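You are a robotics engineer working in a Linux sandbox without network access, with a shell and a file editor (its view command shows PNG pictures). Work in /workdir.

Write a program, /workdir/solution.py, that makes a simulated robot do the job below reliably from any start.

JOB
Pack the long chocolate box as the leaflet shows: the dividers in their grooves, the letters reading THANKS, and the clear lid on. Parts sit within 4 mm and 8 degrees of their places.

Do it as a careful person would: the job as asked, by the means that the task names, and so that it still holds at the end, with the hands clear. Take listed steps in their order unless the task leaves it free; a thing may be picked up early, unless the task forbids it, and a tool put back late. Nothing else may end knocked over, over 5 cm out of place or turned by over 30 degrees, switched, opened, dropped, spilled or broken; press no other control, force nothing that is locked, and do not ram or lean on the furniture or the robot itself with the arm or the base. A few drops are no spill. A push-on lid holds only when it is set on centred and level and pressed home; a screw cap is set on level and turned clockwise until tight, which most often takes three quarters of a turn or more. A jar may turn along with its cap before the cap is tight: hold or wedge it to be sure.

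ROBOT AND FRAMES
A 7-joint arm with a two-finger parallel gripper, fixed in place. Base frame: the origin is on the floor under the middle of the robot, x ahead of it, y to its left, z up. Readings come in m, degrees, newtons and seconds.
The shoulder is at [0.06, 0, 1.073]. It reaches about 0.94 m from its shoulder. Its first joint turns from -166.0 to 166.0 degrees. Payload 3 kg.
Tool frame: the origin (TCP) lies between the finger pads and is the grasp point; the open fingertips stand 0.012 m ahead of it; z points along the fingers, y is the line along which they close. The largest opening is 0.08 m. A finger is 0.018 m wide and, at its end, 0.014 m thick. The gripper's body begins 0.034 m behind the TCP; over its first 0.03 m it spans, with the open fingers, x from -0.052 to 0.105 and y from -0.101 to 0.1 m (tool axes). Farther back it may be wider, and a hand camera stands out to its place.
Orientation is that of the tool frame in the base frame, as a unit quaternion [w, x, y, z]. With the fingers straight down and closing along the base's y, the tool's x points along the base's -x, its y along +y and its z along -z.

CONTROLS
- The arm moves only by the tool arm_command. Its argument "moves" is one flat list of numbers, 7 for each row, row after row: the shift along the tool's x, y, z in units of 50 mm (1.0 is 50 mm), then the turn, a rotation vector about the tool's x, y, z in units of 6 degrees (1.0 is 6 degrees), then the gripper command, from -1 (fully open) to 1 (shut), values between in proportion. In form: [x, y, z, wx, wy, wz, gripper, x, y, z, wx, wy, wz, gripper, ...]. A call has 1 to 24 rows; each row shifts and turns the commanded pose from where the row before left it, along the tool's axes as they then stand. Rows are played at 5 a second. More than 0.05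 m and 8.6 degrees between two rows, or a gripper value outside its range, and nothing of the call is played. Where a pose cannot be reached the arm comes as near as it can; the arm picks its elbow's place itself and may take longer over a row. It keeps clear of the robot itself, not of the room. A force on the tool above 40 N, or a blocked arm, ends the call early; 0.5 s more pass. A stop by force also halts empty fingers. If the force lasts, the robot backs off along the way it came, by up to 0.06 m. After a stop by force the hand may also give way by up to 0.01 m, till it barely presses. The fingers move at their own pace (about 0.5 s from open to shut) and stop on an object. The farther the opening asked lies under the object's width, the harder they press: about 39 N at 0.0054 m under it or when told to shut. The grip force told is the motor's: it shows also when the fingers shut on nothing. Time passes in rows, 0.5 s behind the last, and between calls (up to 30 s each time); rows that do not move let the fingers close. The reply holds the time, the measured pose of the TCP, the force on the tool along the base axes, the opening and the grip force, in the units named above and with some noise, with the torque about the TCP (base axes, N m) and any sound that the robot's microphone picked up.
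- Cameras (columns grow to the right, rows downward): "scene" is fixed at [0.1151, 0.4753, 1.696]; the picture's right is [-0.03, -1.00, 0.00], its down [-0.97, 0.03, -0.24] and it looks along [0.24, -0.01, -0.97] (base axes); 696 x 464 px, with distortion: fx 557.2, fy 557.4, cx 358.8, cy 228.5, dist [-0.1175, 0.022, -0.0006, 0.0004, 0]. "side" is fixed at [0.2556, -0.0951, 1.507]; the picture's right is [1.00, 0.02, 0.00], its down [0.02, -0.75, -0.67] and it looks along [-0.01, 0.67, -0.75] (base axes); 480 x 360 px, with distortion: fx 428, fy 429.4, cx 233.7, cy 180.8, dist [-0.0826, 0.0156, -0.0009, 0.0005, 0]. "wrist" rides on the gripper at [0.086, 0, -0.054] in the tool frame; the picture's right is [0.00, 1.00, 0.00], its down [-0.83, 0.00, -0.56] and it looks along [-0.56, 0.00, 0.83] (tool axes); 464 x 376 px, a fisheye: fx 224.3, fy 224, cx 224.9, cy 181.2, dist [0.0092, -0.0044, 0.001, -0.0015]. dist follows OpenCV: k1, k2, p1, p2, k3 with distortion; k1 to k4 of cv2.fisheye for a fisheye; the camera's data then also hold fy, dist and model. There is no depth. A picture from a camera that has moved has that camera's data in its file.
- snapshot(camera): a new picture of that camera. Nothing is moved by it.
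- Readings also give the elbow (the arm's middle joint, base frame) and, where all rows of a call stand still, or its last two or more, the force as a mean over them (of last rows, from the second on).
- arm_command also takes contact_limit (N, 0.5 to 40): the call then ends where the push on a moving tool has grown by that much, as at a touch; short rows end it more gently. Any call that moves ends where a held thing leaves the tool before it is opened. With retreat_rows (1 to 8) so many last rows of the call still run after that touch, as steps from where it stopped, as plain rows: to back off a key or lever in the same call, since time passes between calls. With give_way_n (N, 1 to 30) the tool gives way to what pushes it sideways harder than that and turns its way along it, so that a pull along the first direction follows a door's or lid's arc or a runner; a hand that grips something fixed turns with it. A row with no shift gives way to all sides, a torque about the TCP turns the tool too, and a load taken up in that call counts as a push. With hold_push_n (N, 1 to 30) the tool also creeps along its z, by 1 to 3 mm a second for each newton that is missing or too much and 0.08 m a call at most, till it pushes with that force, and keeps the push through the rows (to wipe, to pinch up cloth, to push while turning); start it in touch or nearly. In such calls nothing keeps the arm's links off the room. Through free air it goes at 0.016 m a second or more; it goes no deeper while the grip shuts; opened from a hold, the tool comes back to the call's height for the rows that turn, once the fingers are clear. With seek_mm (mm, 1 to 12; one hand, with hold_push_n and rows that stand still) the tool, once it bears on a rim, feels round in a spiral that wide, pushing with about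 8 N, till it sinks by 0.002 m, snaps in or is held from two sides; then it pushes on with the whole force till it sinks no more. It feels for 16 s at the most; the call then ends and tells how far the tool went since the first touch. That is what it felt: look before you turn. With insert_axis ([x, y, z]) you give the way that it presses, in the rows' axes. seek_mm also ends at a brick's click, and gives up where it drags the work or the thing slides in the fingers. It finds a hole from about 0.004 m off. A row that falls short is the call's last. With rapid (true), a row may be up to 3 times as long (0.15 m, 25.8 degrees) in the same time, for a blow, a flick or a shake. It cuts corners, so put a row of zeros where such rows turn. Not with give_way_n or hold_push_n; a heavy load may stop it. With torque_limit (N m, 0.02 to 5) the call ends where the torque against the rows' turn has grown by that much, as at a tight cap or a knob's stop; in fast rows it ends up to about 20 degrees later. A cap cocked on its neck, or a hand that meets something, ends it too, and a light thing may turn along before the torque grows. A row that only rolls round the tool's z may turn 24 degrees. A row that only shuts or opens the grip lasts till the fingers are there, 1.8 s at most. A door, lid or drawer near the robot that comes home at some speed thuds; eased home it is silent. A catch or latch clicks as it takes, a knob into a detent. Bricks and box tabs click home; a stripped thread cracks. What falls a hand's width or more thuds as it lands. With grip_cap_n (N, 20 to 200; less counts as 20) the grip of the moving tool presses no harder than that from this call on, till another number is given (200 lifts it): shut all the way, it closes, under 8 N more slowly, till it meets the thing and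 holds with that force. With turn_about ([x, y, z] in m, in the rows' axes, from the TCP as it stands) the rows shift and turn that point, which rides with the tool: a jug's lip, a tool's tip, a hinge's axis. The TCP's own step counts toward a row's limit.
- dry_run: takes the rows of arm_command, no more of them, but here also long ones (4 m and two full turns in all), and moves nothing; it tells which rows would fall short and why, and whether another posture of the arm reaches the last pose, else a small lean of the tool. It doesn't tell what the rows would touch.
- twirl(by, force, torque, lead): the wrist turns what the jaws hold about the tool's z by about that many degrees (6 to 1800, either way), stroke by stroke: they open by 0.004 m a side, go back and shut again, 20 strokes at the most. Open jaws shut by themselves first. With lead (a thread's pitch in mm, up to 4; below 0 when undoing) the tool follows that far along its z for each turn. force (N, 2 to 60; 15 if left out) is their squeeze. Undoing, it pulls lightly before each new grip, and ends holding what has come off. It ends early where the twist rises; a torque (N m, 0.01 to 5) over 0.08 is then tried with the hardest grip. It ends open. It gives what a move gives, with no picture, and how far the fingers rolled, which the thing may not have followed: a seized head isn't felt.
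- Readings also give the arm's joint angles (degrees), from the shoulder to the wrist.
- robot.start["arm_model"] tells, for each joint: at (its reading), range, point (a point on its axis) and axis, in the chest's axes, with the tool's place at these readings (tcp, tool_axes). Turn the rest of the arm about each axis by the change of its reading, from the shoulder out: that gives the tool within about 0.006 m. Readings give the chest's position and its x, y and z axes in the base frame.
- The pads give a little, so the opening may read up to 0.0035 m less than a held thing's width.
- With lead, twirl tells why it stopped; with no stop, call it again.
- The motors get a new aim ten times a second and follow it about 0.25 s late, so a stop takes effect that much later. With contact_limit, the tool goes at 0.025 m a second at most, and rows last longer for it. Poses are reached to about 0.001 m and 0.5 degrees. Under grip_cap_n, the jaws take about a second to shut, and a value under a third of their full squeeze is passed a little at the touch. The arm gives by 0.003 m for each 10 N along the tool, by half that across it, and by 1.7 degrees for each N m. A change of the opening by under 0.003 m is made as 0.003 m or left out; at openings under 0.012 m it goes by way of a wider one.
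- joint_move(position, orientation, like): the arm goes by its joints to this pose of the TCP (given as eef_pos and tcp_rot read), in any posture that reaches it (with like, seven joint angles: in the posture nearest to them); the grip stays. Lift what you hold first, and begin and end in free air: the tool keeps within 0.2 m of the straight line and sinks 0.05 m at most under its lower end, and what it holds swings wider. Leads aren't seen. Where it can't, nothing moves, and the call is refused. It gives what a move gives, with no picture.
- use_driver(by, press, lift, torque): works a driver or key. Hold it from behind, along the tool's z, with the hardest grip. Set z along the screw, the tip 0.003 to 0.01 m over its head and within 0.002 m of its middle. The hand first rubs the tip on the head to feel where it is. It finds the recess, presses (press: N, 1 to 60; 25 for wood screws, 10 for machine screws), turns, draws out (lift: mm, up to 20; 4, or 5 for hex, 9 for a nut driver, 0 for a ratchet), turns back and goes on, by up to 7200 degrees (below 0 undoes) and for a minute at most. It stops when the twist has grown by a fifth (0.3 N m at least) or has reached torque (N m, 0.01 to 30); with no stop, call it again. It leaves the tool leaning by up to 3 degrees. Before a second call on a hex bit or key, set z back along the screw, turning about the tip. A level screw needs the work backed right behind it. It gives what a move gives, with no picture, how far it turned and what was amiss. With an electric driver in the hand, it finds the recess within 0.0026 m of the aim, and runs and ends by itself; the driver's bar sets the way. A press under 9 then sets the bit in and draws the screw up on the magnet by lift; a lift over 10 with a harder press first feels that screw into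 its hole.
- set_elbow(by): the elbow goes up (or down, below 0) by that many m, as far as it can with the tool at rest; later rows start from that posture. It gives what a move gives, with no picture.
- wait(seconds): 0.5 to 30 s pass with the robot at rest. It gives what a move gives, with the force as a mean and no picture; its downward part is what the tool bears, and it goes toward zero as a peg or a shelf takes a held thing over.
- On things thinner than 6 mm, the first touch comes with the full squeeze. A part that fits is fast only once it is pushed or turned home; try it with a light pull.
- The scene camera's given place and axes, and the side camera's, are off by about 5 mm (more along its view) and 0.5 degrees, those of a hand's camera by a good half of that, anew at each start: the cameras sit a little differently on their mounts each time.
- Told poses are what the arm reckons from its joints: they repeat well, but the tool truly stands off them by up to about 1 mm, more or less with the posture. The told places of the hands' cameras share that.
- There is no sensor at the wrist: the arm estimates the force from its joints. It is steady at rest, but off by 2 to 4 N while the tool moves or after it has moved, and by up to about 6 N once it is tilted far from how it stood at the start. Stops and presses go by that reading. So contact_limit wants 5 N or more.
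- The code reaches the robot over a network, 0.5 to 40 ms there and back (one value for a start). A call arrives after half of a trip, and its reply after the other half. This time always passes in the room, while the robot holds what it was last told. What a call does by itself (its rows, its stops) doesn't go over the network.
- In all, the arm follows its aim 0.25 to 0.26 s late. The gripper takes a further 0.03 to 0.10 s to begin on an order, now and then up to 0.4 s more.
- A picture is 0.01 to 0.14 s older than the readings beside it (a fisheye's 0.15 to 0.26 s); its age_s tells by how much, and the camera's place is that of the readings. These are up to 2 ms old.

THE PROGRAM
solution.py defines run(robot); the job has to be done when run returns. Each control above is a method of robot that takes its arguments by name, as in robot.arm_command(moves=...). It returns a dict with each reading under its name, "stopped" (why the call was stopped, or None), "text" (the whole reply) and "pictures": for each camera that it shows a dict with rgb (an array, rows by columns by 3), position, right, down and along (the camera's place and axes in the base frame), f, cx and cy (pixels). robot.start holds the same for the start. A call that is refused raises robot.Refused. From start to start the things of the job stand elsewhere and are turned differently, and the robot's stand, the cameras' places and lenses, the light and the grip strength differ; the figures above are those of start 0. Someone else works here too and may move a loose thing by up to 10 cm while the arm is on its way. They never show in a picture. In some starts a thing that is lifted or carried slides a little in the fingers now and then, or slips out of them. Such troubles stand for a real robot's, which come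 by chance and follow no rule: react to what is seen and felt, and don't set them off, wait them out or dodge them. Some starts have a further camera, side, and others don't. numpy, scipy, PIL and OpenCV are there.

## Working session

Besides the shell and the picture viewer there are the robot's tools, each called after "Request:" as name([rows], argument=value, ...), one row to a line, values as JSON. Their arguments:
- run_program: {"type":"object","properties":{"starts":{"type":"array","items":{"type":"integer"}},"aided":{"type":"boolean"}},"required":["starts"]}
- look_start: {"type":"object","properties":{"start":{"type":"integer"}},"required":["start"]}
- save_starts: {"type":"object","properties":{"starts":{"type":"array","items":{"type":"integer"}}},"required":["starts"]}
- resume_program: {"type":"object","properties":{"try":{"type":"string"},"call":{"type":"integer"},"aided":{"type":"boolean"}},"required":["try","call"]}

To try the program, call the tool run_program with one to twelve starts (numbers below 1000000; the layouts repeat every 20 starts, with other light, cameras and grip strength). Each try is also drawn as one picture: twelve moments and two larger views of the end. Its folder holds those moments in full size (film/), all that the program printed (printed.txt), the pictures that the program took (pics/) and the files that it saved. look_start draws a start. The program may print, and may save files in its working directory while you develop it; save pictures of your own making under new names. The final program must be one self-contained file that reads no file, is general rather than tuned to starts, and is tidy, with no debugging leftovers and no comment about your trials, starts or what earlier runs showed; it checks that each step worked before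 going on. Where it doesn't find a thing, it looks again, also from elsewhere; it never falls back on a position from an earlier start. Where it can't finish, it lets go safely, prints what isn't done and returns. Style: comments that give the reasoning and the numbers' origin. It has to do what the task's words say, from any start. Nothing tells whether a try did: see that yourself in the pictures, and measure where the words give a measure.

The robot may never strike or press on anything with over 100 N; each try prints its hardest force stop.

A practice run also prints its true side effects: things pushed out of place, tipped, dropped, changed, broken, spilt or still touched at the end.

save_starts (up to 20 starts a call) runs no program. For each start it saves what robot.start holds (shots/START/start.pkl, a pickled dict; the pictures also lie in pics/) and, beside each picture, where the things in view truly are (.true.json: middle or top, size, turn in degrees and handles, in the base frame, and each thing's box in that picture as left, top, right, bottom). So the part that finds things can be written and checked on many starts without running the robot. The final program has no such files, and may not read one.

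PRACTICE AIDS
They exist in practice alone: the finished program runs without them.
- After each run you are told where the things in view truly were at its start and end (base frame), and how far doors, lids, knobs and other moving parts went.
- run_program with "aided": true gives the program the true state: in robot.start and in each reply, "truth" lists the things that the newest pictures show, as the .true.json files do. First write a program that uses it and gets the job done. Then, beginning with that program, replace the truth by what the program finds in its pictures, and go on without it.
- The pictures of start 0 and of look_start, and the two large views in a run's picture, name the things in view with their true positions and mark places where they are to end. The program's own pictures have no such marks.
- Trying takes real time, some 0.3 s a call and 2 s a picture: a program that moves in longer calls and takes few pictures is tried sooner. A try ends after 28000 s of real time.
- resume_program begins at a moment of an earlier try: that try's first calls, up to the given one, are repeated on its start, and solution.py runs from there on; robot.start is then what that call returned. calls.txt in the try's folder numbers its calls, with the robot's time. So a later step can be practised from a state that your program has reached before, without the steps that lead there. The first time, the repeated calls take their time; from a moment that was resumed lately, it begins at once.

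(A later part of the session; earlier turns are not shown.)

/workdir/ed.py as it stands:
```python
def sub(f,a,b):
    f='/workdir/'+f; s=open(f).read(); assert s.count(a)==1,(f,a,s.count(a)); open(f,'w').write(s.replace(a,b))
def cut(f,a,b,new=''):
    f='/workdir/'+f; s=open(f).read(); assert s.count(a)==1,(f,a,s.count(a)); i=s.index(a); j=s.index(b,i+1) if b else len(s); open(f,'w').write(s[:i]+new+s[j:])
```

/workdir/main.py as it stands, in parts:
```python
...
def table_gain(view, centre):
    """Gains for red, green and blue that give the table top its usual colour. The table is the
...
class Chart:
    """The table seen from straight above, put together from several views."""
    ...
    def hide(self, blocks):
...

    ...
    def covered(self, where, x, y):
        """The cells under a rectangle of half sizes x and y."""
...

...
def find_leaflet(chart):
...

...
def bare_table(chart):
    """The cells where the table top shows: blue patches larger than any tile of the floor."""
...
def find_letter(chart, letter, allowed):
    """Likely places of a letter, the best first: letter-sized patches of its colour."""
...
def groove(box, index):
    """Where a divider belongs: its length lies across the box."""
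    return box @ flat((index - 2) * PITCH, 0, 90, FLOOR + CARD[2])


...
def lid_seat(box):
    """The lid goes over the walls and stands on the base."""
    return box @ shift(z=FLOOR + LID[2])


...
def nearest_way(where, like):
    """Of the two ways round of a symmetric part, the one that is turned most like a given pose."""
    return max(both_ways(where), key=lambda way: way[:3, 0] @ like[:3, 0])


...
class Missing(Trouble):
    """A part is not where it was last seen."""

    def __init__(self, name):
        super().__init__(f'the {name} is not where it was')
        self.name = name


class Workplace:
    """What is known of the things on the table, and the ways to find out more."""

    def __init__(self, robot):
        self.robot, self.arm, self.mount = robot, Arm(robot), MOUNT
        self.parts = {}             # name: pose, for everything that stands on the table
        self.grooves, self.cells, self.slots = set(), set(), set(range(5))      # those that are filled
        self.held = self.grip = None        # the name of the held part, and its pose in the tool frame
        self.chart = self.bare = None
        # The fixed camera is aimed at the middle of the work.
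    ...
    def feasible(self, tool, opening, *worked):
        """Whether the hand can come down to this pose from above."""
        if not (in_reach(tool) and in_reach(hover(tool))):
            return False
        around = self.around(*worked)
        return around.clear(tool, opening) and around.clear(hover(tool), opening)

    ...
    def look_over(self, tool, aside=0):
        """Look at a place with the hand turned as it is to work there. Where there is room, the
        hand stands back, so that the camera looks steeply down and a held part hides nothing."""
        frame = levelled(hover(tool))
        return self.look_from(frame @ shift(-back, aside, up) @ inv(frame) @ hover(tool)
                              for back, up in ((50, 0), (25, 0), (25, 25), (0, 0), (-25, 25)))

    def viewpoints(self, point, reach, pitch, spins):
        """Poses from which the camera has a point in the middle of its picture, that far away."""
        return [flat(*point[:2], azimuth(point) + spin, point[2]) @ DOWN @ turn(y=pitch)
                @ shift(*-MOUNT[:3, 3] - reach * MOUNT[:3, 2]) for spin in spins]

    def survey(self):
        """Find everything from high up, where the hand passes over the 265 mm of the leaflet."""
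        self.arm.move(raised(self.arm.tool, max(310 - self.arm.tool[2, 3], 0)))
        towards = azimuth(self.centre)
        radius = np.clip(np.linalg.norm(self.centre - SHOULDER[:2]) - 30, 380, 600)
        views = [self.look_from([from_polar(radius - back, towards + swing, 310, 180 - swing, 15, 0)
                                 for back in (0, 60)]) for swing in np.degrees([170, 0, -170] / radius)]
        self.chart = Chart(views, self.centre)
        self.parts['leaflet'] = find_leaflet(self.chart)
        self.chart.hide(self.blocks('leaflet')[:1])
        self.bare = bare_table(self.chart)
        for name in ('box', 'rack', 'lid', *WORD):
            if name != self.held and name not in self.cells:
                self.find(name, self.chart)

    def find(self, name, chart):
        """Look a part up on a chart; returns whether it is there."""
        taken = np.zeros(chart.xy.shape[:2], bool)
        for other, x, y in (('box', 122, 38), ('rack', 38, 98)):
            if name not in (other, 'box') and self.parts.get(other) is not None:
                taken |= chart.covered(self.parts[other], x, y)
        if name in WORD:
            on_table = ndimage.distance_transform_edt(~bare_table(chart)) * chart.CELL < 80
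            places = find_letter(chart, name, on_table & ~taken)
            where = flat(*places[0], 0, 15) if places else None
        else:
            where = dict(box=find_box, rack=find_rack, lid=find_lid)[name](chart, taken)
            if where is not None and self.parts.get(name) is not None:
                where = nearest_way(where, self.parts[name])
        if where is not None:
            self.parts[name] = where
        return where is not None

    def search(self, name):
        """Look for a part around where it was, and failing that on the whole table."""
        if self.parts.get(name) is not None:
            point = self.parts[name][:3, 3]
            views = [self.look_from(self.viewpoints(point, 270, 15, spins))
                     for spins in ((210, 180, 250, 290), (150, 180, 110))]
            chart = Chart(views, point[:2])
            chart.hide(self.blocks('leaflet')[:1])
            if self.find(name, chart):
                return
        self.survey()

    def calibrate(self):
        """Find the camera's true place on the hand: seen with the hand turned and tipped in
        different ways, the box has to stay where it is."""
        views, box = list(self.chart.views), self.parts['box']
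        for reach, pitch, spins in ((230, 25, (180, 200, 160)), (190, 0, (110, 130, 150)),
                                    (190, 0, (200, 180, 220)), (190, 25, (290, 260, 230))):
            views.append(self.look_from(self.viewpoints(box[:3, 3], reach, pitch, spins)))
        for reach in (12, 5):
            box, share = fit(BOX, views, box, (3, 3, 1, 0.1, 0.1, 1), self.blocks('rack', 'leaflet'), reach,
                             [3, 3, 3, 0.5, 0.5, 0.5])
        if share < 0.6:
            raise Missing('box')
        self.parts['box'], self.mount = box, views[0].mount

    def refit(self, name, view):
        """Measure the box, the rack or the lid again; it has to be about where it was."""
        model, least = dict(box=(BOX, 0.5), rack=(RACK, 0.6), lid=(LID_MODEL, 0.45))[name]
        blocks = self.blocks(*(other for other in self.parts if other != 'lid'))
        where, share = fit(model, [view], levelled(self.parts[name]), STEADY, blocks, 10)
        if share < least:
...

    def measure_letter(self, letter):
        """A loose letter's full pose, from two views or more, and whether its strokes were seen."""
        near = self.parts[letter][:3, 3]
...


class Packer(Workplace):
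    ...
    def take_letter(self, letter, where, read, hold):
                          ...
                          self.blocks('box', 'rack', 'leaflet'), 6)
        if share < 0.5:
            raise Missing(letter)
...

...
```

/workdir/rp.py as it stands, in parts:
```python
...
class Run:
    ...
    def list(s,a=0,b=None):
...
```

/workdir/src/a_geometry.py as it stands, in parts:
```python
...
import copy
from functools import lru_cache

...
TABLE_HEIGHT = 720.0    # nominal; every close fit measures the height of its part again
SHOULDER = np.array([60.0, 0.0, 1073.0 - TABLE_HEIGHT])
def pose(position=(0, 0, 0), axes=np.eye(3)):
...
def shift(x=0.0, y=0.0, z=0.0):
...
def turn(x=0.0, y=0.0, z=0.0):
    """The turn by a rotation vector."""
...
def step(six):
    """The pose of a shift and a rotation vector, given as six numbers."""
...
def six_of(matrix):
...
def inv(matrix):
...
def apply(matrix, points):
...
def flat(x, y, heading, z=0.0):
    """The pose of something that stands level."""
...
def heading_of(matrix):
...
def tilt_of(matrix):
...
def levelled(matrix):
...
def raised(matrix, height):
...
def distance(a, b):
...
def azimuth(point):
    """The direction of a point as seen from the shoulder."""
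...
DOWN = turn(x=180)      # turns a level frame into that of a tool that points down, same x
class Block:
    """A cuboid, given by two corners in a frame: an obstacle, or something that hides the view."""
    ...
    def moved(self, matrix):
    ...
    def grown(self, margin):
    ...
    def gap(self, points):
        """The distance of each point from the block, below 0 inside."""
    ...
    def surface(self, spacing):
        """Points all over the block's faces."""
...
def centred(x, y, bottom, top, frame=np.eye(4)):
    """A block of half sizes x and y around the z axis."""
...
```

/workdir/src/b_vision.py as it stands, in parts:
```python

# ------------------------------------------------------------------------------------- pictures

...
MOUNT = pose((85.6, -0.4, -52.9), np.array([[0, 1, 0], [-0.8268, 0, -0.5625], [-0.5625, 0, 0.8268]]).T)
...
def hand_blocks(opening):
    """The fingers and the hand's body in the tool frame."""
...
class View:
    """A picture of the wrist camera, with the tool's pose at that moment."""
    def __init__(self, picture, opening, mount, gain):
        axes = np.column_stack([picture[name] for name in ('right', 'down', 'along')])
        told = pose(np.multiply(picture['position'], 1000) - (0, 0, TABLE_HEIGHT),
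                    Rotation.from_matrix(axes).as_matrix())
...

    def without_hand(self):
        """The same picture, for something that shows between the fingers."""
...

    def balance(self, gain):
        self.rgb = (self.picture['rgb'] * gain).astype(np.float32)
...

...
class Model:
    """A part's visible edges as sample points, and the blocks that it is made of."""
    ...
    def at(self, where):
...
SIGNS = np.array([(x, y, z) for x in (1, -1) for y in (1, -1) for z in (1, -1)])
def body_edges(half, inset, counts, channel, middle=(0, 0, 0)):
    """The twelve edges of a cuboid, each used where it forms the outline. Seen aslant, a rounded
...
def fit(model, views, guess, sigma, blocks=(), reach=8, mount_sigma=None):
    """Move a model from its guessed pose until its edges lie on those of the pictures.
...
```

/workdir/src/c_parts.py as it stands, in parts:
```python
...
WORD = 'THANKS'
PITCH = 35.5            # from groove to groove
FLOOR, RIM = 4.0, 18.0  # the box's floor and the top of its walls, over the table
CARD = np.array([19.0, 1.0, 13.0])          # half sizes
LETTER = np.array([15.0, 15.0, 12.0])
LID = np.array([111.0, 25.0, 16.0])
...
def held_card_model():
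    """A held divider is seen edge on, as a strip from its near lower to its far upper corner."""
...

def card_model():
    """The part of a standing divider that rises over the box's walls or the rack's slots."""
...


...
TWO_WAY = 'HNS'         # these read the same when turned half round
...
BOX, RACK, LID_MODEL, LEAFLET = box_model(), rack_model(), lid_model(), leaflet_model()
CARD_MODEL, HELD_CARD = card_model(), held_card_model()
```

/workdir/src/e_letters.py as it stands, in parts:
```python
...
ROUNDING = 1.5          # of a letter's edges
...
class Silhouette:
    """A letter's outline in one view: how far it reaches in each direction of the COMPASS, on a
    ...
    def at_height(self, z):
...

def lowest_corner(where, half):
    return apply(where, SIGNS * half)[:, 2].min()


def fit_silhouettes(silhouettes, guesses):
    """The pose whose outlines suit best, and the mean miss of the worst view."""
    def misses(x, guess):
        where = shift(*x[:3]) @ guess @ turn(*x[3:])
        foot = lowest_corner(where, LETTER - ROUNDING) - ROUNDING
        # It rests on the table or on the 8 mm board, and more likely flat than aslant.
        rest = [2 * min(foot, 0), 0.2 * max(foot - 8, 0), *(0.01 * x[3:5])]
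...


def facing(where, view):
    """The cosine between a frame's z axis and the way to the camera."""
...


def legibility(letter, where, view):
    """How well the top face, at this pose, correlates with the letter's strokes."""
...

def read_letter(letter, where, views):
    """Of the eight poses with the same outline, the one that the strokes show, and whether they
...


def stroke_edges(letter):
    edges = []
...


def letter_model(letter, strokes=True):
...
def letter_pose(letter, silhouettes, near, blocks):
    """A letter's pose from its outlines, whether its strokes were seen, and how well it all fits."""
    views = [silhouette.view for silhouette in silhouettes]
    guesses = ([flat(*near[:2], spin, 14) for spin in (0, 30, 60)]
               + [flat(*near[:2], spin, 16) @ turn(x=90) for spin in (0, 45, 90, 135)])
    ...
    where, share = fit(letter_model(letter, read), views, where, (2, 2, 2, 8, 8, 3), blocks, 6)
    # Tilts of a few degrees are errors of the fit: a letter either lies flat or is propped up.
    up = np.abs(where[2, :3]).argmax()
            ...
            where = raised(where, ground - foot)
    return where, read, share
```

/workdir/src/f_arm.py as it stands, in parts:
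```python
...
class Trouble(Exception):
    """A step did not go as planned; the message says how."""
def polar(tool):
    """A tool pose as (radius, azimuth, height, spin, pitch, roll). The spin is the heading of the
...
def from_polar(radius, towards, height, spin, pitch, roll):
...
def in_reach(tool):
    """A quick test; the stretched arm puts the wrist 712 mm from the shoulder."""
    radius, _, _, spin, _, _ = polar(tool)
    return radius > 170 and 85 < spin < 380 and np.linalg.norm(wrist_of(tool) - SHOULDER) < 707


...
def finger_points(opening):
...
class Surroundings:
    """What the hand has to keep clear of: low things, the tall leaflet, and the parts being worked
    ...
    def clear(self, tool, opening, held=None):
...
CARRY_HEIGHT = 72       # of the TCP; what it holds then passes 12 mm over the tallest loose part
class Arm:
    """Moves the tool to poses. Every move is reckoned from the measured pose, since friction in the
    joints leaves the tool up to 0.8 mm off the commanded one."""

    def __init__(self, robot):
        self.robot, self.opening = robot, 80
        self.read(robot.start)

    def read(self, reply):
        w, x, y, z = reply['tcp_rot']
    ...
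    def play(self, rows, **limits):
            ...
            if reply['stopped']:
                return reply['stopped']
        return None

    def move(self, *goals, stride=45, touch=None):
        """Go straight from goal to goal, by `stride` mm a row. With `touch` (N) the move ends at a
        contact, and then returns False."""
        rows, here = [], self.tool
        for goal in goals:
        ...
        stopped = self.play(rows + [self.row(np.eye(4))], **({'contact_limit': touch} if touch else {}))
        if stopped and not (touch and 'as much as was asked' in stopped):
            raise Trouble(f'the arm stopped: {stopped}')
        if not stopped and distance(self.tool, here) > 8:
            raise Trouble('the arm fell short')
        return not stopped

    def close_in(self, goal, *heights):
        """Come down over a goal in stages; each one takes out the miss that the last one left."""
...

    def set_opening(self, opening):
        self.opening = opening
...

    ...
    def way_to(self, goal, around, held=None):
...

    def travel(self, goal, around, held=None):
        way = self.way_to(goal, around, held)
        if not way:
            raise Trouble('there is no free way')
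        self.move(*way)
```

View /workdir/v/a.png

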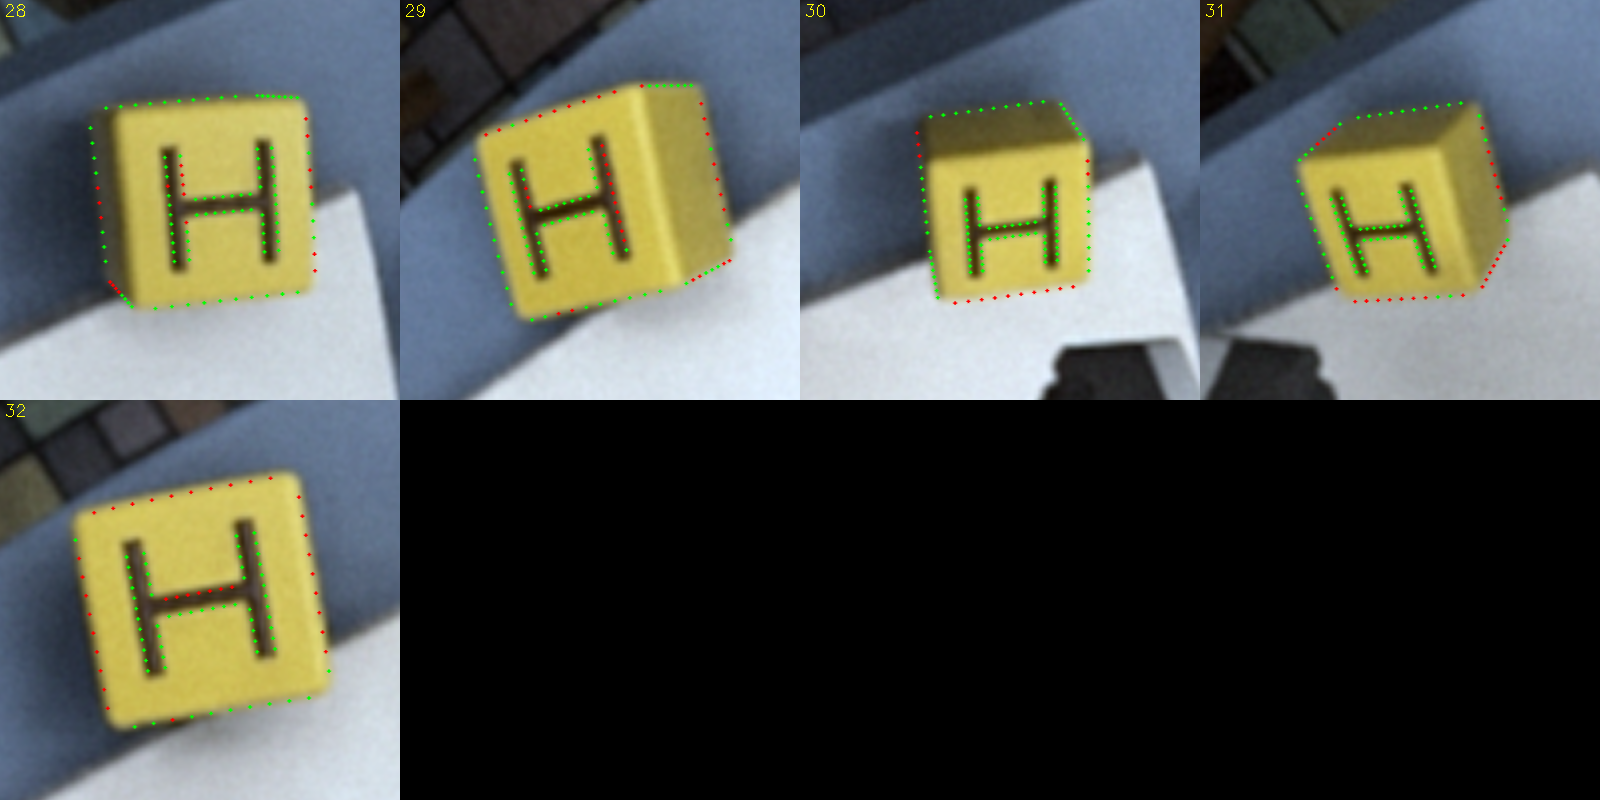

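```bash
cd /workdir && cp -r src src_v1 && cat > t.py <<'E'
from ed import *
cut('src/c_parts.py','def card_model():','LEAN = ','''def seated_card_model():
    """A divider in the box is gold on gold; only its ends, over the walls, stand out."""
    return Model([edge for s in (1, -1) for edge in body_edges((3, 1, 6), 0, (4, 3, 8), 'gold', (s * 16, 0, 7))
                  if all(normal[2] >= 0 and s * normal[0] >= 0 for normal in edge[-2:])])


''')
sub('src/c_parts.py','CARD_MODEL, HELD_CARD = card_model(), held_card_model()','HELD_CARD, SEATED_CARD = held_card_model(), seated_card_model()')
cut('src/e_letters.py','def fit_silhouettes(','def facing(','''def fit_silhouettes(silhouettes, guess):
    """The pose near a guess whose outlines suit best, after the cost of its misses."""
    def misses(x):
        where = shift(*x[:3]) @ guess @ turn(*x[3:])
        # It can't be sunk into the table, and lies more likely flat than aslant.
        rest = [2 * min(foot_of(where), 0), *(0.01 * x[3:5])]
        return np.concatenate([s.misses(where) for s in silhouettes] + [rest])
    best = least_squares(misses, np.zeros(6), loss='cauchy', f_scale=0.6, max_nfev=25)
    return best.cost, shift(*best.x[:3]) @ guess @ turn(*best.x[3:])


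''')
cut('src/e_letters.py','def lowest_corner(','def fit_silhouettes(','''def foot_of(where):
    """The height of a letter's lowest point."""
    return apply(where, SIGNS * (LETTER - ROUNDING))[:, 2].min() - ROUNDING


''')
cut('src/e_letters.py','def read_letter(','def stroke_edges(','''def read_letter(letter, shapes, views):
    """Of the poses that have the outline of one of the shapes, the one that the strokes show, and
    whether they show at all. If not, they are taken to be on the face that was seen least."""
    options = [shape @ turn(x=flip) @ turn(z=spin) for shape in shapes for flip in (0, 180) for spin in (0, 90, 180, 270)]
    scores = [max(legibility(letter, option, view) for view in views) for option in options]
    if max(scores) > 0.45:
        return options[int(np.argmax(scores))], True
    return min(options[:8], key=lambda option: max(facing(option, view) for view in views)), False


''')
cut('src/e_letters.py','    guesses = ([flat(*near','    # Tilts of a few','''    rough = min((fit_silhouettes(silhouettes, flat(*near[:2], spin, near[2])) for spin in (0, 22, 45, 67)),
                key=lambda result: result[0])[1]
    # It is nearly a cube, so any of its axes may be the short one.
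    shapes = sorted((fit_silhouettes(silhouettes, rough @ axis) for axis in (turn(), turn(x=90), turn(y=90))),
                    key=lambda result: result[0])
    where, read = read_letter(letter, [shape for _, shape in shapes], views)
    where, share = fit(letter_model(letter, read), views, where, (2, 2, 2, 8, 8, 3), blocks, 6)
''')
cut('src/e_letters.py','    foot = lowest_corner(where, LETTER - ROUNDING) - ROUNDING\n    for ground','    return where, read','''    foot = foot_of(where)
    for ground in (0, 8):       # the table, or the setting board
        if abs(foot - ground) < 3:
            where = raised(where, ground - foot)
''')
# arm
sub('src/f_arm.py','''    """A quick test; the stretched arm puts the wrist 712 mm from the shoulder."""''','''    """A quick test; the stretched arm puts the wrist 718 mm from the shoulder."""''')
sub('src/f_arm.py','SHOULDER) < 707','SHOULDER) < 712')
sub('src/f_arm.py','''    """Moves the tool to poses. Every move is reckoned from the measured pose, since friction in the
    joints leaves the tool up to 0.8 mm off the commanded one."""
''','''    """Moves the tool to poses. It ends some 0.5 mm off the commanded one; about half of such a miss
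    lasts and half is chance, so the next move takes out half of it."""
''')
sub('src/f_arm.py','''        self.read(robot.start)
''','''        self.read(robot.start)
        self.origin = self.tool         # where the next move is reckoned from
''')
sub('src/f_arm.py','rows, here = [], self.tool','rows, here = [], self.origin')
sub('src/f_arm.py','''        if stopped and not (touch''','''        self.origin = self.tool
        if stopped and not (touch''')
sub('src/f_arm.py','''            raise Trouble('the arm fell short')
''','''            raise Trouble('the arm fell short')
        if not stopped:
            self.origin = here @ step(six_of(inv(here) @ self.tool) / 2)
''')
cut('src/f_arm.py','    def close_in(','    def set_opening(')
sub('src/f_arm.py','''                return reply['stopped']
''','''                self.origin = self.tool
                return reply['stopped']
''')
sub('src/f_arm.py','''        self.origin = self.tool
        if stopped and not (touch''','''        if stopped and not (touch''')
sub('src/f_arm.py','''        if not stopped and distance(self.tool, here) > 8:
            raise Trouble('the arm fell short')
''','''        if not stopped and distance(self.tool, here) > 8:
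            self.origin = self.tool
            raise Trouble('the arm fell short')
''')
E
python t.py
cat > src/g_job.py <<'E'

# ------------------------------------------------------------------------------------ workplace

STEADY = (1.5, 1.5, 0.7, 0.3, 0.3, 0.6)     # how far a standing part seems to move from view to view


def groove(box, index):
    """Where a divider belongs: its length lies across the box."""
    return box @ flat((index - 2) * PITCH, 0, 90, FLOOR + CARD[2])


def slot(rack, index):
    return rack @ shift(0, (index - 2) * 36, 10 + CARD[2])


def cell(box, letter):
    return box @ shift((WORD.index(letter) - 2.5) * PITCH, 0, FLOOR + LETTER[2])


def lid_seat(box):
    """The lid goes over the walls and stands on the base."""
    return box @ shift(z=FLOOR + LID[2])


def both_ways(where):
    return [where, where @ turn(z=180)]


def nearest_way(where, like):
    """Of the two ways round of a symmetric part, the one that is turned most like a given pose."""
    return max(both_ways(where), key=lambda way: way[:3, 0] @ like[:3, 0])


def hover(tool):
    return raised(tool, max(CARRY_HEIGHT + 3 - tool[2, 3], 20))


class Missing(Trouble):
    """A part is not where it was last seen."""

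    def __init__(self, name):
        super().__init__(f'the {name} is not to be seen')
        self.name = name


class Parts(dict):
    """The poses of the things on the table, by name."""

    def __missing__(self, name):
        raise Missing(name)


class Workplace:
    """What is known of the things on the table, and the ways to find out more."""

    def __init__(self, robot):
        self.robot, self.arm, self.mount, self.parts = robot, Arm(robot), MOUNT, Parts()
        self.grooves, self.cells, self.slots = set(), set(), set(range(5))      # those that are filled
        self.held = self.grip = None        # the name of the held part, and its pose in the tool frame
        self.chart = self.bare = None
        # The fixed camera is aimed at the middle of the work.
        scene = robot.start['pictures']['scene']
        eye = np.multiply(scene['position'], 1000) - (0, 0, TABLE_HEIGHT)
        self.centre = (eye - np.multiply(scene['along'], eye[2] / scene['along'][2]))[:2]

    def blocks(self, *names):
        blocks = []
        for name in names:
            where = self.parts.get(name)
            if where is None:
                continue
            if name == 'leaflet':
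                blocks += LEAFLET.at(where)
            elif name == 'box':
                blocks += BOX.at(where) + [Block(-CARD, CARD, groove(where, i)) for i in self.grooves]
                blocks += [Block(-LETTER, LETTER, cell(where, letter)) for letter in self.cells]
            elif name == 'rack':
                blocks += RACK.at(where) + [Block(-CARD, CARD, slot(where, i)) for i in self.slots]
            elif name == 'lid':
                blocks.append(Block(-LID, LID, where))
            else:                   # a loose letter, however it may be turned or propped up
                blocks.append(centred(19, 19, 0, 35, flat(*where[:2, 3], 0)))
        return blocks

    def others(self, *names):
        return self.blocks(*(name for name in self.parts if name not in names))

    def around(self, *worked):
        return Surroundings(self.others('leaflet', *worked), self.blocks('leaflet'), self.blocks(*worked))

    def held_block(self):
        if self.held:
            half = dict(divider=CARD, lid=LID).get(self.held, LETTER)
            return Block(-half, half, self.grip)
        return None

    def feasible(self, tool, opening, *worked):
        """Whether the hand can come down to this pose from above."""
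        if not (in_reach(tool) and in_reach(hover(tool))):
            return False
        around = self.around(*worked)
        return around.clear(tool, opening) and around.clear(hover(tool), opening)

    def free(self, tool):
        return in_reach(tool) and self.around().clear(tool, self.arm.opening, self.held_block())

    def go(self, tools):
        """Go to the first of these poses that there is a free way to."""
        for tool in filter(self.free, tools):
            way = self.arm.way_to(tool, self.around(), self.held_block())
            if way:
                self.arm.move(*way)
                return
        raise Trouble('there is no free way')

    def look(self):
        picture = self.robot.snapshot(camera='wrist')['pictures']['wrist']
        view = View(picture, self.arm.width, self.mount, 1)
        view.balance(table_gain(view, view.tool[:2, 3]))
        if self.held and self.held != 'lid':
            view.hand.append(self.held_block().moved(view.tool).grown(1))
        return view

    def look_from(self, tools):
        self.go(tools)
        return self.look()

    def look_over(self, tool, aside=0):
        """Look at a place with the hand turned as it is to work there. Where there is room, the
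        hand stands back, so that the camera looks steeply down and a held part hides nothing."""
        frame = levelled(hover(tool))
        return self.look_from(frame @ shift(-back, side, up) @ inv(frame) @ hover(tool) for side in (aside, 0)
                              for back, up in ((50, 0), (25, 0), (25, 25), (0, 0), (-25, 25)))

    def viewpoints(self, point, reach, pitch, spins):
        """Poses from which the camera has a point in the middle of its picture, that far away."""
        return [flat(*point[:2], azimuth(point) + spin, point[2]) @ DOWN @ turn(y=pitch)
                @ shift(*-MOUNT[:3, 3] - reach * MOUNT[:3, 2]) for spin in spins]

    def survey(self, wide=False):
        """Find everything from high up, where the hand passes over the 265 mm of the leaflet."""
        self.arm.move(raised(self.arm.tool, max(CARRY_HEIGHT - self.arm.tool[2, 3], 0)))
        if 'leaflet' not in self.parts:
            self.arm.move(raised(self.arm.tool, max(310 - self.arm.tool[2, 3], 0)))
        towards = azimuth(self.centre)
        radius = np.clip(np.linalg.norm(self.centre - SHOULDER[:2]) - 30, 380, 600)
        spots = [(170, 0), (0, 0), (-170, 0)] + wide * [(-330, 60), (-110, 120), (110, 120), (330, 60)]
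        views = [self.look_from(from_polar(radius - back - more, towards + swing, 310, 180 - swing, 15, 0)
                                for more in (0, 60)) for aside, back in spots for swing in [np.degrees(aside / radius)]]
        self.chart = Chart(views, self.centre)
        if self.mount is MOUNT:
            self.find('leaflet', self.chart)
            self.find('box', self.chart)
            self.calibrate()
            self.chart = Chart(views, self.centre)
        for name in ('leaflet', 'box', 'rack', 'lid', *WORD):
            if name != self.held and name not in self.cells:
                self.find(name, self.chart)
        self.bare = bare_table(self.chart)

    def find(self, name, chart):
        """Look a part up on a chart; returns whether it is there."""
        taken = np.zeros(chart.xy.shape[:2], bool)
        for other, x, y in (('box', 122, 38), ('rack', 38, 98)):
            if name not in (other, 'box') and other in self.parts:
                taken |= chart.covered(self.parts[other], x, y)
        if name == 'leaflet':
            where = find_leaflet(chart)
            chart.hide([] if where is None else LEAFLET.at(where)[:1])
        elif name in WORD:
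            on_table = ndimage.distance_transform_edt(~bare_table(chart)) * chart.CELL < 80
            places = find_letter(chart, name, on_table & ~taken)
            where = flat(*places[0], 0, 15) if places else None
        else:
            where = dict(box=find_box, rack=find_rack, lid=find_lid)[name](chart, taken)
            if where is not None:
                # The slots and cells keep their numbers; at first, the word is to read from the
                # side that the leaflet is read from.
                like = self.parts.get(name, self.parts.get('leaflet', flat(0, 0, azimuth(self.centre) - 90)))
                where = nearest_way(where, like)
        if where is not None:
            self.parts[name] = where
        return where is not None

    def search(self, name):
        """Look for a part around where it was, and failing that on the whole table."""
        if name in self.parts and self.mount is not MOUNT:
            point = self.parts[name][:3, 3]
            views = [self.look_from(self.viewpoints(point, 270, 15, spins))
                     for spins in ((210, 180, 250, 290), (150, 180, 110))]
            chart = Chart(views, point[:2])
            chart.hide(self.blocks('leaflet')[:1])
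            if self.find(name, chart):
                return
        self.survey(wide=True)

    def calibrate(self):
        """Find the camera's true place on the hand: seen with the hand turned and tipped in
        different ways, the box has to stay where it is."""
        views, box = list(self.chart.views), self.parts['box']
        for reach, pitch, spins in ((230, 25, (180, 200, 160)), (190, 0, (110, 130, 150)),
                                    (190, 0, (200, 180, 220)), (190, 25, (290, 260, 230))):
            views.append(self.look_from(self.viewpoints(box[:3, 3], reach, pitch, spins)))
        for reach in (12, 5):
            box, share = fit(BOX, views, box, (3, 3, 1, 0.1, 0.1, 1), self.blocks('leaflet'), reach,
                             [3, 3, 3, 0.5, 0.5, 0.5])
        if share < 0.6:
            raise Missing('box')
        self.parts['box'], self.mount = box, views[0].mount

    def refit(self, name, view):
        """Measure the box, the rack or the lid again; it has to be about where it was."""
        model, height, least = dict(box=(BOX, 0, 0.5), rack=(RACK, 0, 0.6), lid=(LID_MODEL, LID[2], 0.45))[name]
        guess = flat(*self.parts[name][:2, 3], heading_of(self.parts[name]), height)
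        where, share = fit(model, [view], guess, STEADY, self.others('lid'), 10)
        if share < least:
            raise Missing(name)
        self.parts[name] = levelled(where)
        return self.parts[name]

    def measure_letter(self, letter):
        """A loose letter's full pose, from two views or more, and whether its strokes were seen."""
        near = self.parts[letter][:3, 3]
        blocks = self.blocks('box', 'rack', 'leaflet')
        spots = [(35, 55), (35, -55), (100, 50), (100, -50), (15, 0)]       # of the camera, from the letter
        for spin in (np.clip(polar(self.arm.tool)[3], 130, 330), 180, 230, 130, 280, 350):
            frame = flat(*near[:2], azimuth(near) + spin, 90)
            tools = list(filter(self.free, (frame @ shift(x - MOUNT[0, 3], y) @ DOWN for x, y in spots)))
            if len(tools) > 2:
                break
        silhouettes = []
        for tool in tools:
            silhouette = Silhouette(self.look_from([tool]), letter, near, blocks)
            if not silhouette.found:
                continue
            silhouettes.append(silhouette)
            near = silhouette.at_height(15)
            if len(silhouettes) > 1:
                where, read, share = letter_pose(letter, silhouettes, near, blocks)
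                if share > 0.55 and (read or tool is tools[-1]):
                    self.parts[letter] = where
                    return where, read
        raise Missing(letter)

E
cat > src/h_pack.py <<'E'

# ------------------------------------------------------------------------------------------ job

TOUCH = 9               # N; less than 8 is mistaken for a contact when the arm changes direction

# The parts have less play than the arm and the camera together can be off by. So each is tipped,
# one corner goes in first with room to spare, and nudges its wall while the part is levelled: that
# leaves all the play to the other side. Given are that corner and the steps of its way, as
# (x, y, z, turn about x, turn about y) from its place; x points to the camera's side of the hand.
WAYS_IN = dict(
    # 0.5 mm of play to each wall, whose rim is 14 mm up.
    divider=((-CARD[0], 0, -CARD[2]),
             [(2.2, 0, 18, 0, -10), (2.2, 0, 10.5, 0, -10), (-1.5, 0, 10.2, 0, -9.5), (-2.2, 0, 10, 0, -5),
              (-2.8, 0, 8, 0, -1), (-2.4, 0, 1, 0, 0)]),
    # 1.75 mm to each divider, whose top is 26 mm up.
    letter=((-LETTER[0], 0, -LETTER[2]),
            [(1.5, 0, 30, 0, -10), (1.5, 0, 23, 0, -10), (-1.2, 0, 22.5, 0, -9), (-1.2, 0, 21.5, 0, 0),
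             (0, 0, 18, 0, 0), (0, 0, 1, 0, 0)]),
    # About 1 mm all round the walls; it is levelled first across the box and then along it.
    lid=(-LID, [(-1.8, -1.8, 18, 6, -3), (-1.8, -1.8, 11, 6, -3), (1.5, 1.5, 10.8, 6, -3), (1.5, 1.5, 10.5, 0, -3),
                (1.5, 0.8, 10, 0, 0), (0.5, 0.3, 6, 0, 0), (0.5, 0.3, 0, 0, 0)]))


def way_in(kind, place, grip):
    """The tool's poses on the way into a place."""
    corner, steps = WAYS_IN[kind]
    tool = place @ inv(grip)
    pivot = nearest_way(place, tool) @ shift(*corner)
    return [pivot @ step((*numbers, 0)) @ inv(pivot) @ tool for numbers in steps]


def from_above(top, depth, pitch=0):
    """The tool's pose in a part's frame, closing along its y, with the fingertips reaching `depth`
    below its top."""
    tips = 12 * np.cos(np.radians(pitch)) + 9 * abs(np.sin(np.radians(pitch)))
    return shift(z=top - depth + tips) @ DOWN @ turn(y=pitch)


def effort(pick, put):
    """Less is better: little turning of the wrist, well away from its stops."""
    a, b = polar(pick)[3], polar(put)[3]
    return abs(a - b) + abs(a - 230) / 2 + abs(b - 230) / 2


def in_place(where, place):
    """Whether a part sits within the 4 mm and 8 degrees that the job allows."""
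    miss = six_of(inv(place) @ where)
    return np.linalg.norm(miss[:3]) < 4 and np.linalg.norm(miss[3:]) < 8


class Packer(Workplace):
    """The steps of the job. Each may be begun again after a trouble, with or without its part in hand."""

    # -- taking and putting

    def can_put(self, kind, place, grip, opening, *gone):
        way = way_in(kind, place, grip)
        return all(self.feasible(tool, opening, 'box', *gone) for tool in (way[1], way[-1]))

    def plan_hold(self, kind, name, part, holds, openings, places):
        """Of the holds (tool poses in the part's frame) and their mirror images, the first with
        which the part can be both taken and put into one of the places; or None."""
        for hold in holds:
            plans = [(effort(part @ way, place @ way), way) for way in (hold, turn(z=180) @ hold)
                     if self.feasible(part @ way, openings[0], name)
                     for place in places if self.can_put(kind, place, inv(way), openings[1], name)]
            if plans:
                return min(plans, key=lambda plan: plan[0])[1]
        return None

    def holds(self, width):
        """Whether the fingers have stopped on something that wide; the pads give by up to 3.5 mm."""
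        return max(width - 3.5, 0.7) < self.arm.width < width + 1.5

    def pick(self, name, part, hold, width):
        """Come down over a part and take it."""
        arm, tool, opening = self.arm, part @ hold, self.arm.opening
        arm.move(hover(tool), raised(tool, 24))
        if not arm.move(tool, stride=5, touch=TOUCH):
            self.lift()
            raise Trouble(f'the fingers met something on the way to the {name}')
        arm.set_opening(0)
        if not self.holds(width):
            self.release(opening)
            raise Trouble(f'the fingers did not get the {name}')
        # The pads bring the part to their middle and square to themselves.
        planned, measured = inv(hold), inv(arm.tool) @ part
        self.held, self.grip = name, shift(*(measured - planned)[:3, 3] * (1, 0, 1)) @ planned
        self.parts.pop(name, None)

    def lift(self):
        self.arm.move(hover(self.arm.tool), stride=15)

    def release(self, opening):
        self.arm.set_opening(opening)
        self.held = None
        self.lift()

    def check_grip(self, view, model):
        """Measure the held part again: it can slide and turn in the plane of the pads."""
        view = copy.copy(view)
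        view.hand = [] if self.held == 'divider' else view.hand[:len(hand_blocks(0))]
        where, share = fit(model, [view], view.tool @ self.grip, (1.2, 0.7, 2.5, 0.2, 2.5, 0.4), reach=10)
        if share < 0.4:
            raise Trouble(f'the {self.held} does not show in the fingers')
        self.grip = inv(view.tool) @ where

    def insert(self, kind, place_in, either_way, model, opening):
        """Put the held part into its place, which `place_in` gives for a pose of the box, and let
        go. Returns the place, turned as the part is."""
        arm, place = self.arm, place_in(self.parts['box'])
        ways = [way for way in both_ways(place)[:1 + either_way] if self.can_put(kind, way, self.grip, opening)]
        if not ways:
            raise Trouble(f'the place for the {self.held} is out of reach')
        place = min(ways, key=lambda way: effort(arm.tool, way @ inv(self.grip)))
        view = self.look_over(place @ inv(self.grip))
        place = nearest_way(place_in(self.refit('box', view)), place)
        self.check_grip(view, model)
        way = way_in(kind, place, self.grip)
        if kind == 'letter':        # the fingertips have to stay over the rim
            tips = apply(way[-1], finger_points(opening))[:, 2].min() - self.parts['box'][2, 3]
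            way[-1] = raised(way[-1], max(RIM + 1 - tips, 0))
        arm.move(raised(way[0], max(CARRY_HEIGHT - way[0][2, 3], 10)), raised(way[0], 10))
        arm.move(way[0])
        if not arm.move(*way[1:], stride=2, touch=TOUCH) and distance(arm.tool, way[-1]) > 2.5:
            self.lift()
            raise Trouble(f'the {self.held} did not go in')
        self.release(opening)
        # The box has gone along with the nudge.
        self.parts['box'] = levelled(shift(*(way[-1] @ self.grip - place)[:2, 3]) @ self.parts['box'])
        return place

    def confirm(self, model, place_in, turned, least):
        """Whether the part that was just let go shows in its place, from one side or the other."""
        tool = self.arm.tool
        for aside in (35, -35):
            view = self.look_over(raised(tool, -20), aside)
            box = self.refit('box', view)
            place = nearest_way(place_in(box), turned)
            where, share = fit(model, [view], place, (1.2, 1.2, 1.2, 2, 2, 1.5), BOX.at(box), 5)
            if share > least and in_place(where, place):
                return True
        return False

    # -- dividers

    def fetch_divider(self, index):
        """Take the nearest divider. The hand is tipped where it has to reach far or keep clear."""
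        holds = [from_above(CARD[2], 15, pitch) for pitch in (0, 10, -10, 20, -15, -20)]
        for source in sorted(self.slots, key=lambda i: polar(slot(self.parts['rack'], i))[0]):
            card = slot(self.parts['rack'], source)
            hold = self.plan_hold('divider', 'rack', card, holds, (14, 14), both_ways(groove(self.parts['box'], index)))
            if hold is not None:
                break
        else:
            raise Trouble('no divider is in reach')
        self.arm.set_opening(14)
        card = slot(self.refit('rack', self.look_over(card @ hold)), source)
        self.pick('divider', card, hold, 2 * CARD[1])
        self.slots.remove(source)
        self.lift()

    def place_divider(self, index):
        if not self.held:
            self.fetch_divider(index)
        place_in = partial(groove, index=index)
        place = self.insert('divider', place_in, True, HELD_CARD, 14)
        self.grooves.add(index)
        if not self.confirm(SEATED_CARD, place_in, place, 0.6):
            print('UNCONFIRMED divider', index)

    # -- letters

    def plan_letter(self, letter, where):
        """A hold across the letter's height, so that the fingers come down over the box's walls and
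        not on the dividers; or None."""
        if tilt_of(where) > 40:
            return None
        places = both_ways(cell(self.parts['box'], letter))[:1 + (letter in TWO_WAY)]
        holds = [from_above(LETTER[2], 11, pitch) for pitch in (0, 10, -10, 20, -20)]
        return self.plan_hold('letter', letter, where, holds, (42, 38), places)

    def free_spots(self, name, near):
        """Bare places on the table to put a part down, the nearest first."""
        room = ndimage.distance_transform_edt(self.bare) * self.chart.CELL
        spots = self.chart.xy[::8, ::8][room[::8, ::8] > 45]
        points = np.column_stack([spots, np.full(len(spots), 5)])
        spots = spots[np.min([block.gap(points) for block in self.others(name)], 0) > 50]
        radius = np.linalg.norm(spots - SHOULDER[:2], axis=1)
        picked = []
        for spot in spots[np.argsort(np.linalg.norm(spots - near, axis=1) + 2 * np.abs(radius - 480).clip(120))]:
            if all(np.linalg.norm(spot - other) > 55 for other in picked):
                picked.append(spot)
        return picked[:14]

    def plan_shift(self, letter, where):
        """For a letter that can't go straight into the box: a hold, and a pose to let go of it in,
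        from which it can. One that lies on its side or face is tipped over its edge."""
        faces = (turn(), turn(x=180), turn(x=90), turn(x=-90), turn(y=90), turn(y=-90))
        resting = max(faces, key=lambda face: (where @ face)[2, 2])
        top = np.abs(resting[:3, 2]) @ LETTER
        moves = []          # the pitch to take it at, the hold, and the pitch to let go at
        for frame in (resting @ turn(z=spin) for spin in (0, 90, 180, 270)):
            side = frame[2, 0]          # 1 where the strokes face the camera
            if tilt_of(where) < 45:
                ways = [(pitch, 13, pitch) for pitch in (0, 15, -15, 30)]
            elif side > 0.5 or tilt_of(where) > 135:
                ways = [(-18, 18, 45), (-10, 18, 48)]
            else:
                ways = [(45, 18, -18), (38, 18, -20)] if side < -0.5 else []
            moves += [(abs(pitch), frame @ from_above(top, depth, pitch), last) for pitch, depth, last in ways]
        spots = self.free_spots(letter, where[:2, 3])
        for _, hold, last_pitch in sorted(moves, key=lambda move: move[0]):
            if not self.feasible(where @ hold, 42, letter):
                continue
            for spot in spots:
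                for spin in sorted(range(100, 380, 30), key=lambda spin: abs(spin - polar(where @ hold)[3])):
                    drop = flat(*spot, azimuth(spot) + spin) @ DOWN @ turn(y=last_pitch) @ pose(axes=hold[:3, :3].T)
                    drop = raised(drop, 0.7 - foot_of(drop))
                    if self.feasible(drop @ hold, 50, letter) and (tilt_of(drop) > 45 or self.plan_letter(
                            letter, flat(*spot, heading_of(drop), LETTER[2])) is not None):
                        return hold, drop
        raise Trouble(f'there is no way to take the {letter}')

    def take_letter(self, letter, where, read, hold):
        self.arm.set_opening(42)
        view = self.look_over(where @ hold)
        # It may seem to have moved on the table, but not up or down.
        upright = inv(where) @ flat(*where[:2, 3], 0, where[2, 3])
        seen, share = fit(letter_model(letter, read), [view], where, np.abs(upright[:3, :3]) @ (1.5, 1.5, 0.3)
                          .__class__((1.5, 1.5, 0.3)), self.blocks('box', 'rack', 'leaflet'), 6)
        if share < 0.5:
            raise Missing(letter)
        self.pick(letter, seen, hold, 2 * np.abs(hold[:3, 1]) @ LETTER)
        self.lift()

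    def set_down(self, where, opening):
        tool = where @ inv(self.grip)
        self.go([hover(tool)])
        self.arm.move(raised(tool, 14))
        self.arm.move(tool, stride=3, touch=TOUCH)
        self.parts[self.held] = flat(*where[:2, 3], heading_of(where), where[2, 3])
        self.release(opening)

    def fetch_letter(self, letter):
        for _ in range(4):
            self.arm.set_opening(80)
            where, read = self.measure_letter(letter)
            hold = self.plan_letter(letter, where) if read else None
            if hold is not None:
                self.take_letter(letter, where, read, hold)
                return
            hold, drop = self.plan_shift(letter, where)
            self.take_letter(letter, where, read, hold)
            self.set_down(drop, 50)
        raise Trouble(f'the {letter} could not be turned up')

    def place_letter(self, letter):
        if not self.held:
            self.fetch_letter(letter)
        place_in = partial(cell, letter=letter)
        place = self.insert('letter', place_in, letter in TWO_WAY, letter_model(letter), 38)
        self.cells.add(letter)
        if not self.confirm(Model(stroke_edges(letter)), place_in, place, 0.7):
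            print('UNCONFIRMED', letter)

    # -- lid

    def plan_lid(self, lid):
        holds = [from_above(LID[2], 16, pitch) for pitch in (0, 10, -10)]
        return self.plan_hold('lid', 'lid', lid, holds, (60, 62), both_ways(lid_seat(self.parts['box'])))

    def slide_lid(self):
        """Draw the lid away from the leaflet, with the fingertips on its top."""
        self.survey()
        lid = self.parts['lid']
        room = self.bare | self.chart.covered(lid, LID[0] + 15, LID[1] + 15)
        others, shell = self.others('lid'), Block(-LID, LID).surface(10)
        changes = sorted(((x, y, angle) for x in range(-200, 201, 25) for y in range(-150, 151, 10)
                          for angle in (0, 10, -10, 20, -20)), key=lambda c: np.hypot(c[0], c[1]) + abs(c[2]))
        presses = [turn(z=spin) @ from_above(LID[2], 0, pitch) for pitch in (0, -8) for spin in (90, -90)]
        press = next((press for press in presses if self.feasible(lid @ press, 50, 'lid')), None)
        for x, y, angle in changes if press is not None else ():
            way = [lid @ flat(x * t, y * t, angle * t) for t in (0.25, 0.5, 0.75, 1)]
            if (all(block.gap(apply(at, shell)).min() > 4 for at in way for block in others)
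                    and all(self.plan_lid(way[-1] @ shift(y=off)) is not None for off in (-5, 5))
                    and all(room[self.chart.covered(at, *LID[:2])].mean() > 0.97 for at in way)
                    and self.feasible(way[-1] @ press, 50, 'lid')):
                break
        else:
            raise Trouble('there is no room to take the lid')
        self.arm.set_opening(50)
        tool = self.refit('lid', self.look_over(lid @ press)) @ press
        self.arm.move(hover(tool), raised(tool, 8))
        self.arm.move(raised(tool, -2.5), stride=2)
        self.arm.origin = raised(tool, -2.5)
        self.arm.move(*(raised(at @ press, -2.5) for at in way), stride=6)
        self.lift()
        self.parts['lid'] = way[-1]

    def place_lid(self):
        if not self.held:
            if self.plan_lid(self.parts['lid']) is None:
                self.slide_lid()
            hold = self.plan_lid(self.parts['lid'])
            self.arm.set_opening(60)
            lid = self.refit('lid', self.look_over(self.parts['lid'] @ hold))
            self.pick('lid', lid, hold, 2 * LID[1])
            self.lift()
        place = self.insert('lid', lid_seat, True, LID_MODEL, 62)
        if not self.confirm(LID_MODEL, lid_seat, place, 0.45):
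            print('UNCONFIRMED lid')

    # -- the whole

    def attempt(self, action, *arguments):
        for _ in range(5):
            try:
                return action(*arguments)
            except Trouble as trouble:
                print(action.__name__, *arguments, ':', trouble)
                if self.held and self.arm.width < 0.7:
                    name, where = self.held, self.arm.tool @ self.grip
                    self.release(80)
                    print('LOST', name, where[:3, 3].round())
                    self.look_over(levelled(self.arm.tool) @ DOWN)
                    if name == 'divider':
                        raise
                    self.parts[name] = flat(*where[:2, 3], heading_of(where), 15)
                elif isinstance(trouble, Missing):
                    self.search(trouble.name)
        raise Trouble('gave up')

    def pack(self):
        self.attempt(self.survey)
        for index in range(5):
            self.attempt(self.place_divider, index)
        for letter in WORD:
            self.attempt(self.place_letter, letter)
        self.attempt(self.place_lid)


def run(robot):
    try:
        Packer(robot).pack()
    except Trouble as trouble:
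        print('FAILED', trouble)
E
cat > t.py <<'E'
from ed import *
cut('src/h_pack.py',"        # It may seem to have moved on the table","        if share < 0.5:",'''        sigma = np.where(np.abs(where[2, :3]) > 0.7, 0.3, 1.5)      # it can't have moved up or down
        seen, share = fit(letter_model(letter, read), [view], where, (*sigma, *(0.6 / sigma)),
                          self.blocks('box', 'rack', 'leaflet'), 6)
''')
sub('src/a_geometry.py','import lru_cache','import lru_cache, partial')
cut('src/f_arm.py','    def travel(',None,'')
cut('src/b_vision.py','    def without_hand(','    def balance(')
sub('src/b_vision.py','''    def balance(''','''    def balance(''')
E
python t.py; tail -c 300 src/f_arm.py; python build.py log; python -c "import main"
```

```text
f all(around.clear(tool, self.opening, held) for tool in way):
                yield way or [goal]

    def way_to(self, goal, around, held=None):
        return next((way for way in self.routes(goal, around, held)
                     if self.accepts(way[::-1][::len(way) // 24 + 1][::-1])), None)
```

Request:
run_program(starts=[4,7])

```text
start 4: the program ran to its end; ended at 485 s after 405 calls; force stops 0; side effects: none; picture: runs/013_start4/film.png
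truly, at the start (base frame, m): long chocolate box middle [0.419, 0.15, 0.729], turned -42.0 degrees; card divider middle [0.391, 0.324, 0.743], turned -92.0 degrees; card divider middle [0.427, 0.323, 0.743], turned -92.0 degrees; card divider middle [0.463, 0.322, 0.743], turned -92.0 degrees; card divider middle [0.499, 0.32, 0.743], turned -92.0 degrees; card divider middle [0.535, 0.319, 0.743], turned -92.0 degrees; pink letter chocolate middle [0.522, -0.034, 0.732], turned -86.0 degrees; yellow letter chocolate middle [0.396, -0.227, 0.737], turned 162.0 degrees; green letter chocolate middle [0.33, -0.177, 0.732], turned -90.0 degrees; blue letter chocolate middle [0.595, -0.068, 0.732], turned 64.0 degrees; orange letter chocolate middle [0.409, 0.013, 0.732], turned 148.0 degrees; purple letter chocolate middle [0.446, -0.111, 0.74], turned -152.0 degrees; clear chocolate box lid middle [0.589, 0.09, 0.736], turned -90.0 degrees; divider rack middle [0.463, 0.322, 0.729], turned -92.0 degrees
truly, at the end (base frame, m): long chocolate box middle [0.428, 0.161, 0.729], turned -42.0 degrees; card divider middle [0.375, 0.209, 0.737], turned -132.0 degrees; card divider middle [0.402, 0.185, 0.737], turned -132.0 degrees; card divider middle [0.428, 0.161, 0.737], turned -132.0 degrees; card divider middle [0.454, 0.137, 0.737], turned -132.0 degrees; card divider middle [0.481, 0.114, 0.737], turned -132.0 degrees; pink letter chocolate middle [0.362, 0.221, 0.736], turned -42.0 degrees; yellow letter chocolate middle [0.387, 0.198, 0.736], turned -42.0 degrees; green letter chocolate middle [0.414, 0.173, 0.736], turned -41.0 degrees; blue letter chocolate middle [0.441, 0.149, 0.736], turned 138.0 degrees; orange letter chocolate middle [0.468, 0.127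, 0.736], turned -41.0 degrees; purple letter chocolate middle [0.494, 0.101, 0.736], turned -42.0 degrees; clear chocolate box lid middle [0.427, 0.161, 0.74], turned -42.0 degrees; divider rack middle [0.47, 0.321, 0.729], turned -92.0 degrees; setting board middle [0.465, -0.145, 0.724], turned -90.0 degrees
truly, parts that move: top small-parts cabinet drawer slides from 0 (shut) to 315 (open) mm: 0 at the start, 0 to 0 on the way, 0 at the end
place_divider 2 : the divider did not go in
place_divider 2 : the divider did not go in
place_letter K : the K is not to be seen
place_lid : the box is not to be seen
place_lid : the lid is not to be seen
FAILED there is no free way

start 7: the program ran to its end; ended at 148 s after 117 calls; force stops 0; side effects: none; picture: runs/013_start7/film.png
truly, at the start (base frame, m): long chocolate box middle [0.354, 0.545, 0.729], turned -58.0 degrees; card divider middle [0.182, 0.682, 0.743], turned -58.0 degrees; card divider middle [0.213, 0.701, 0.743], turned -58.0 degrees; card divider middle [0.243, 0.72, 0.743], turned -58.0 degrees; card divider middle [0.274, 0.739, 0.743], turned -58.0 degrees; card divider middle [0.304, 0.759, 0.743], turned -58.0 degrees; pink letter chocolate middle [0.225, 0.43, 0.732], turned -144.0 degrees; yellow letter chocolate middle [0.535, 0.49, 0.732], turned 102.0 degrees; green letter chocolate middle [0.338, 0.428, 0.732], turned -175.0 degrees; blue letter chocolate middle [0.528, 0.334, 0.74], turned -166.0 degrees; orange letter chocolate middle [0.219, 0.518, 0.732], turned 149.0 degrees; purple letter chocolate middle [0.301, 0.385, 0.732], turned 110.0 degrees; clear chocolate box lid middle [0.434, 0.622, 0.736], turned -44.0 degrees; setting board middle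 [0.469, 0.323, 0.724], turned -40.0 degrees; divider rack middle [0.243, 0.72, 0.729], turned -58.0 degrees
truly, at the end (base frame, m): long chocolate box middle [0.36, 0.548, 0.729], turned -58.0 degrees; card divider middle [0.323, 0.609, 0.737], turned -148.0 degrees; card divider middle [0.342, 0.578, 0.737], turned -148.0 degrees; card divider middle [0.36, 0.548, 0.737], turned -148.0 degrees; card divider middle [0.379, 0.518, 0.737], turned -148.0 degrees; card divider middle [0.304, 0.759, 0.743], turned -57.0 degrees; pink letter chocolate middle [0.225, 0.43, 0.732], turned -144.0 degrees; yellow letter chocolate middle [0.535, 0.49, 0.732], turned 102.0 degrees; green letter chocolate middle [0.338, 0.428, 0.732], turned -175.0 degrees; blue letter chocolate middle [0.528, 0.334, 0.74], turned -166.0 degrees; orange letter chocolate middle [0.219, 0.518, 0.732], turned 149.0 degrees; purple letter chocolate middle [0.301, 0.385, 0.732], turned 110.0 degrees; clear chocolate box lid middle [0.434, 0.622, 0.736], turned -44.0 degrees; setting board middle [0.469, 0.323, 0.724], turned -40.0 degrees; chocolate leaflet middle [0.548, 0.721, 0.853], turned -45.0 degrees; divider rack middle [0.243, 0.72, 0.729], turned -57.0 degrees
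place_divider 3 : the box is not to be seen
place_divider 3 : the box is not to be seen
place_divider 4 : no divider is in reach
place_divider 4 : no divider is in reach
place_divider 4 : no divider is in reach
place_divider 4 : no divider is in reach
place_divider 4 : no divider is in reach
FAILED gave up
```

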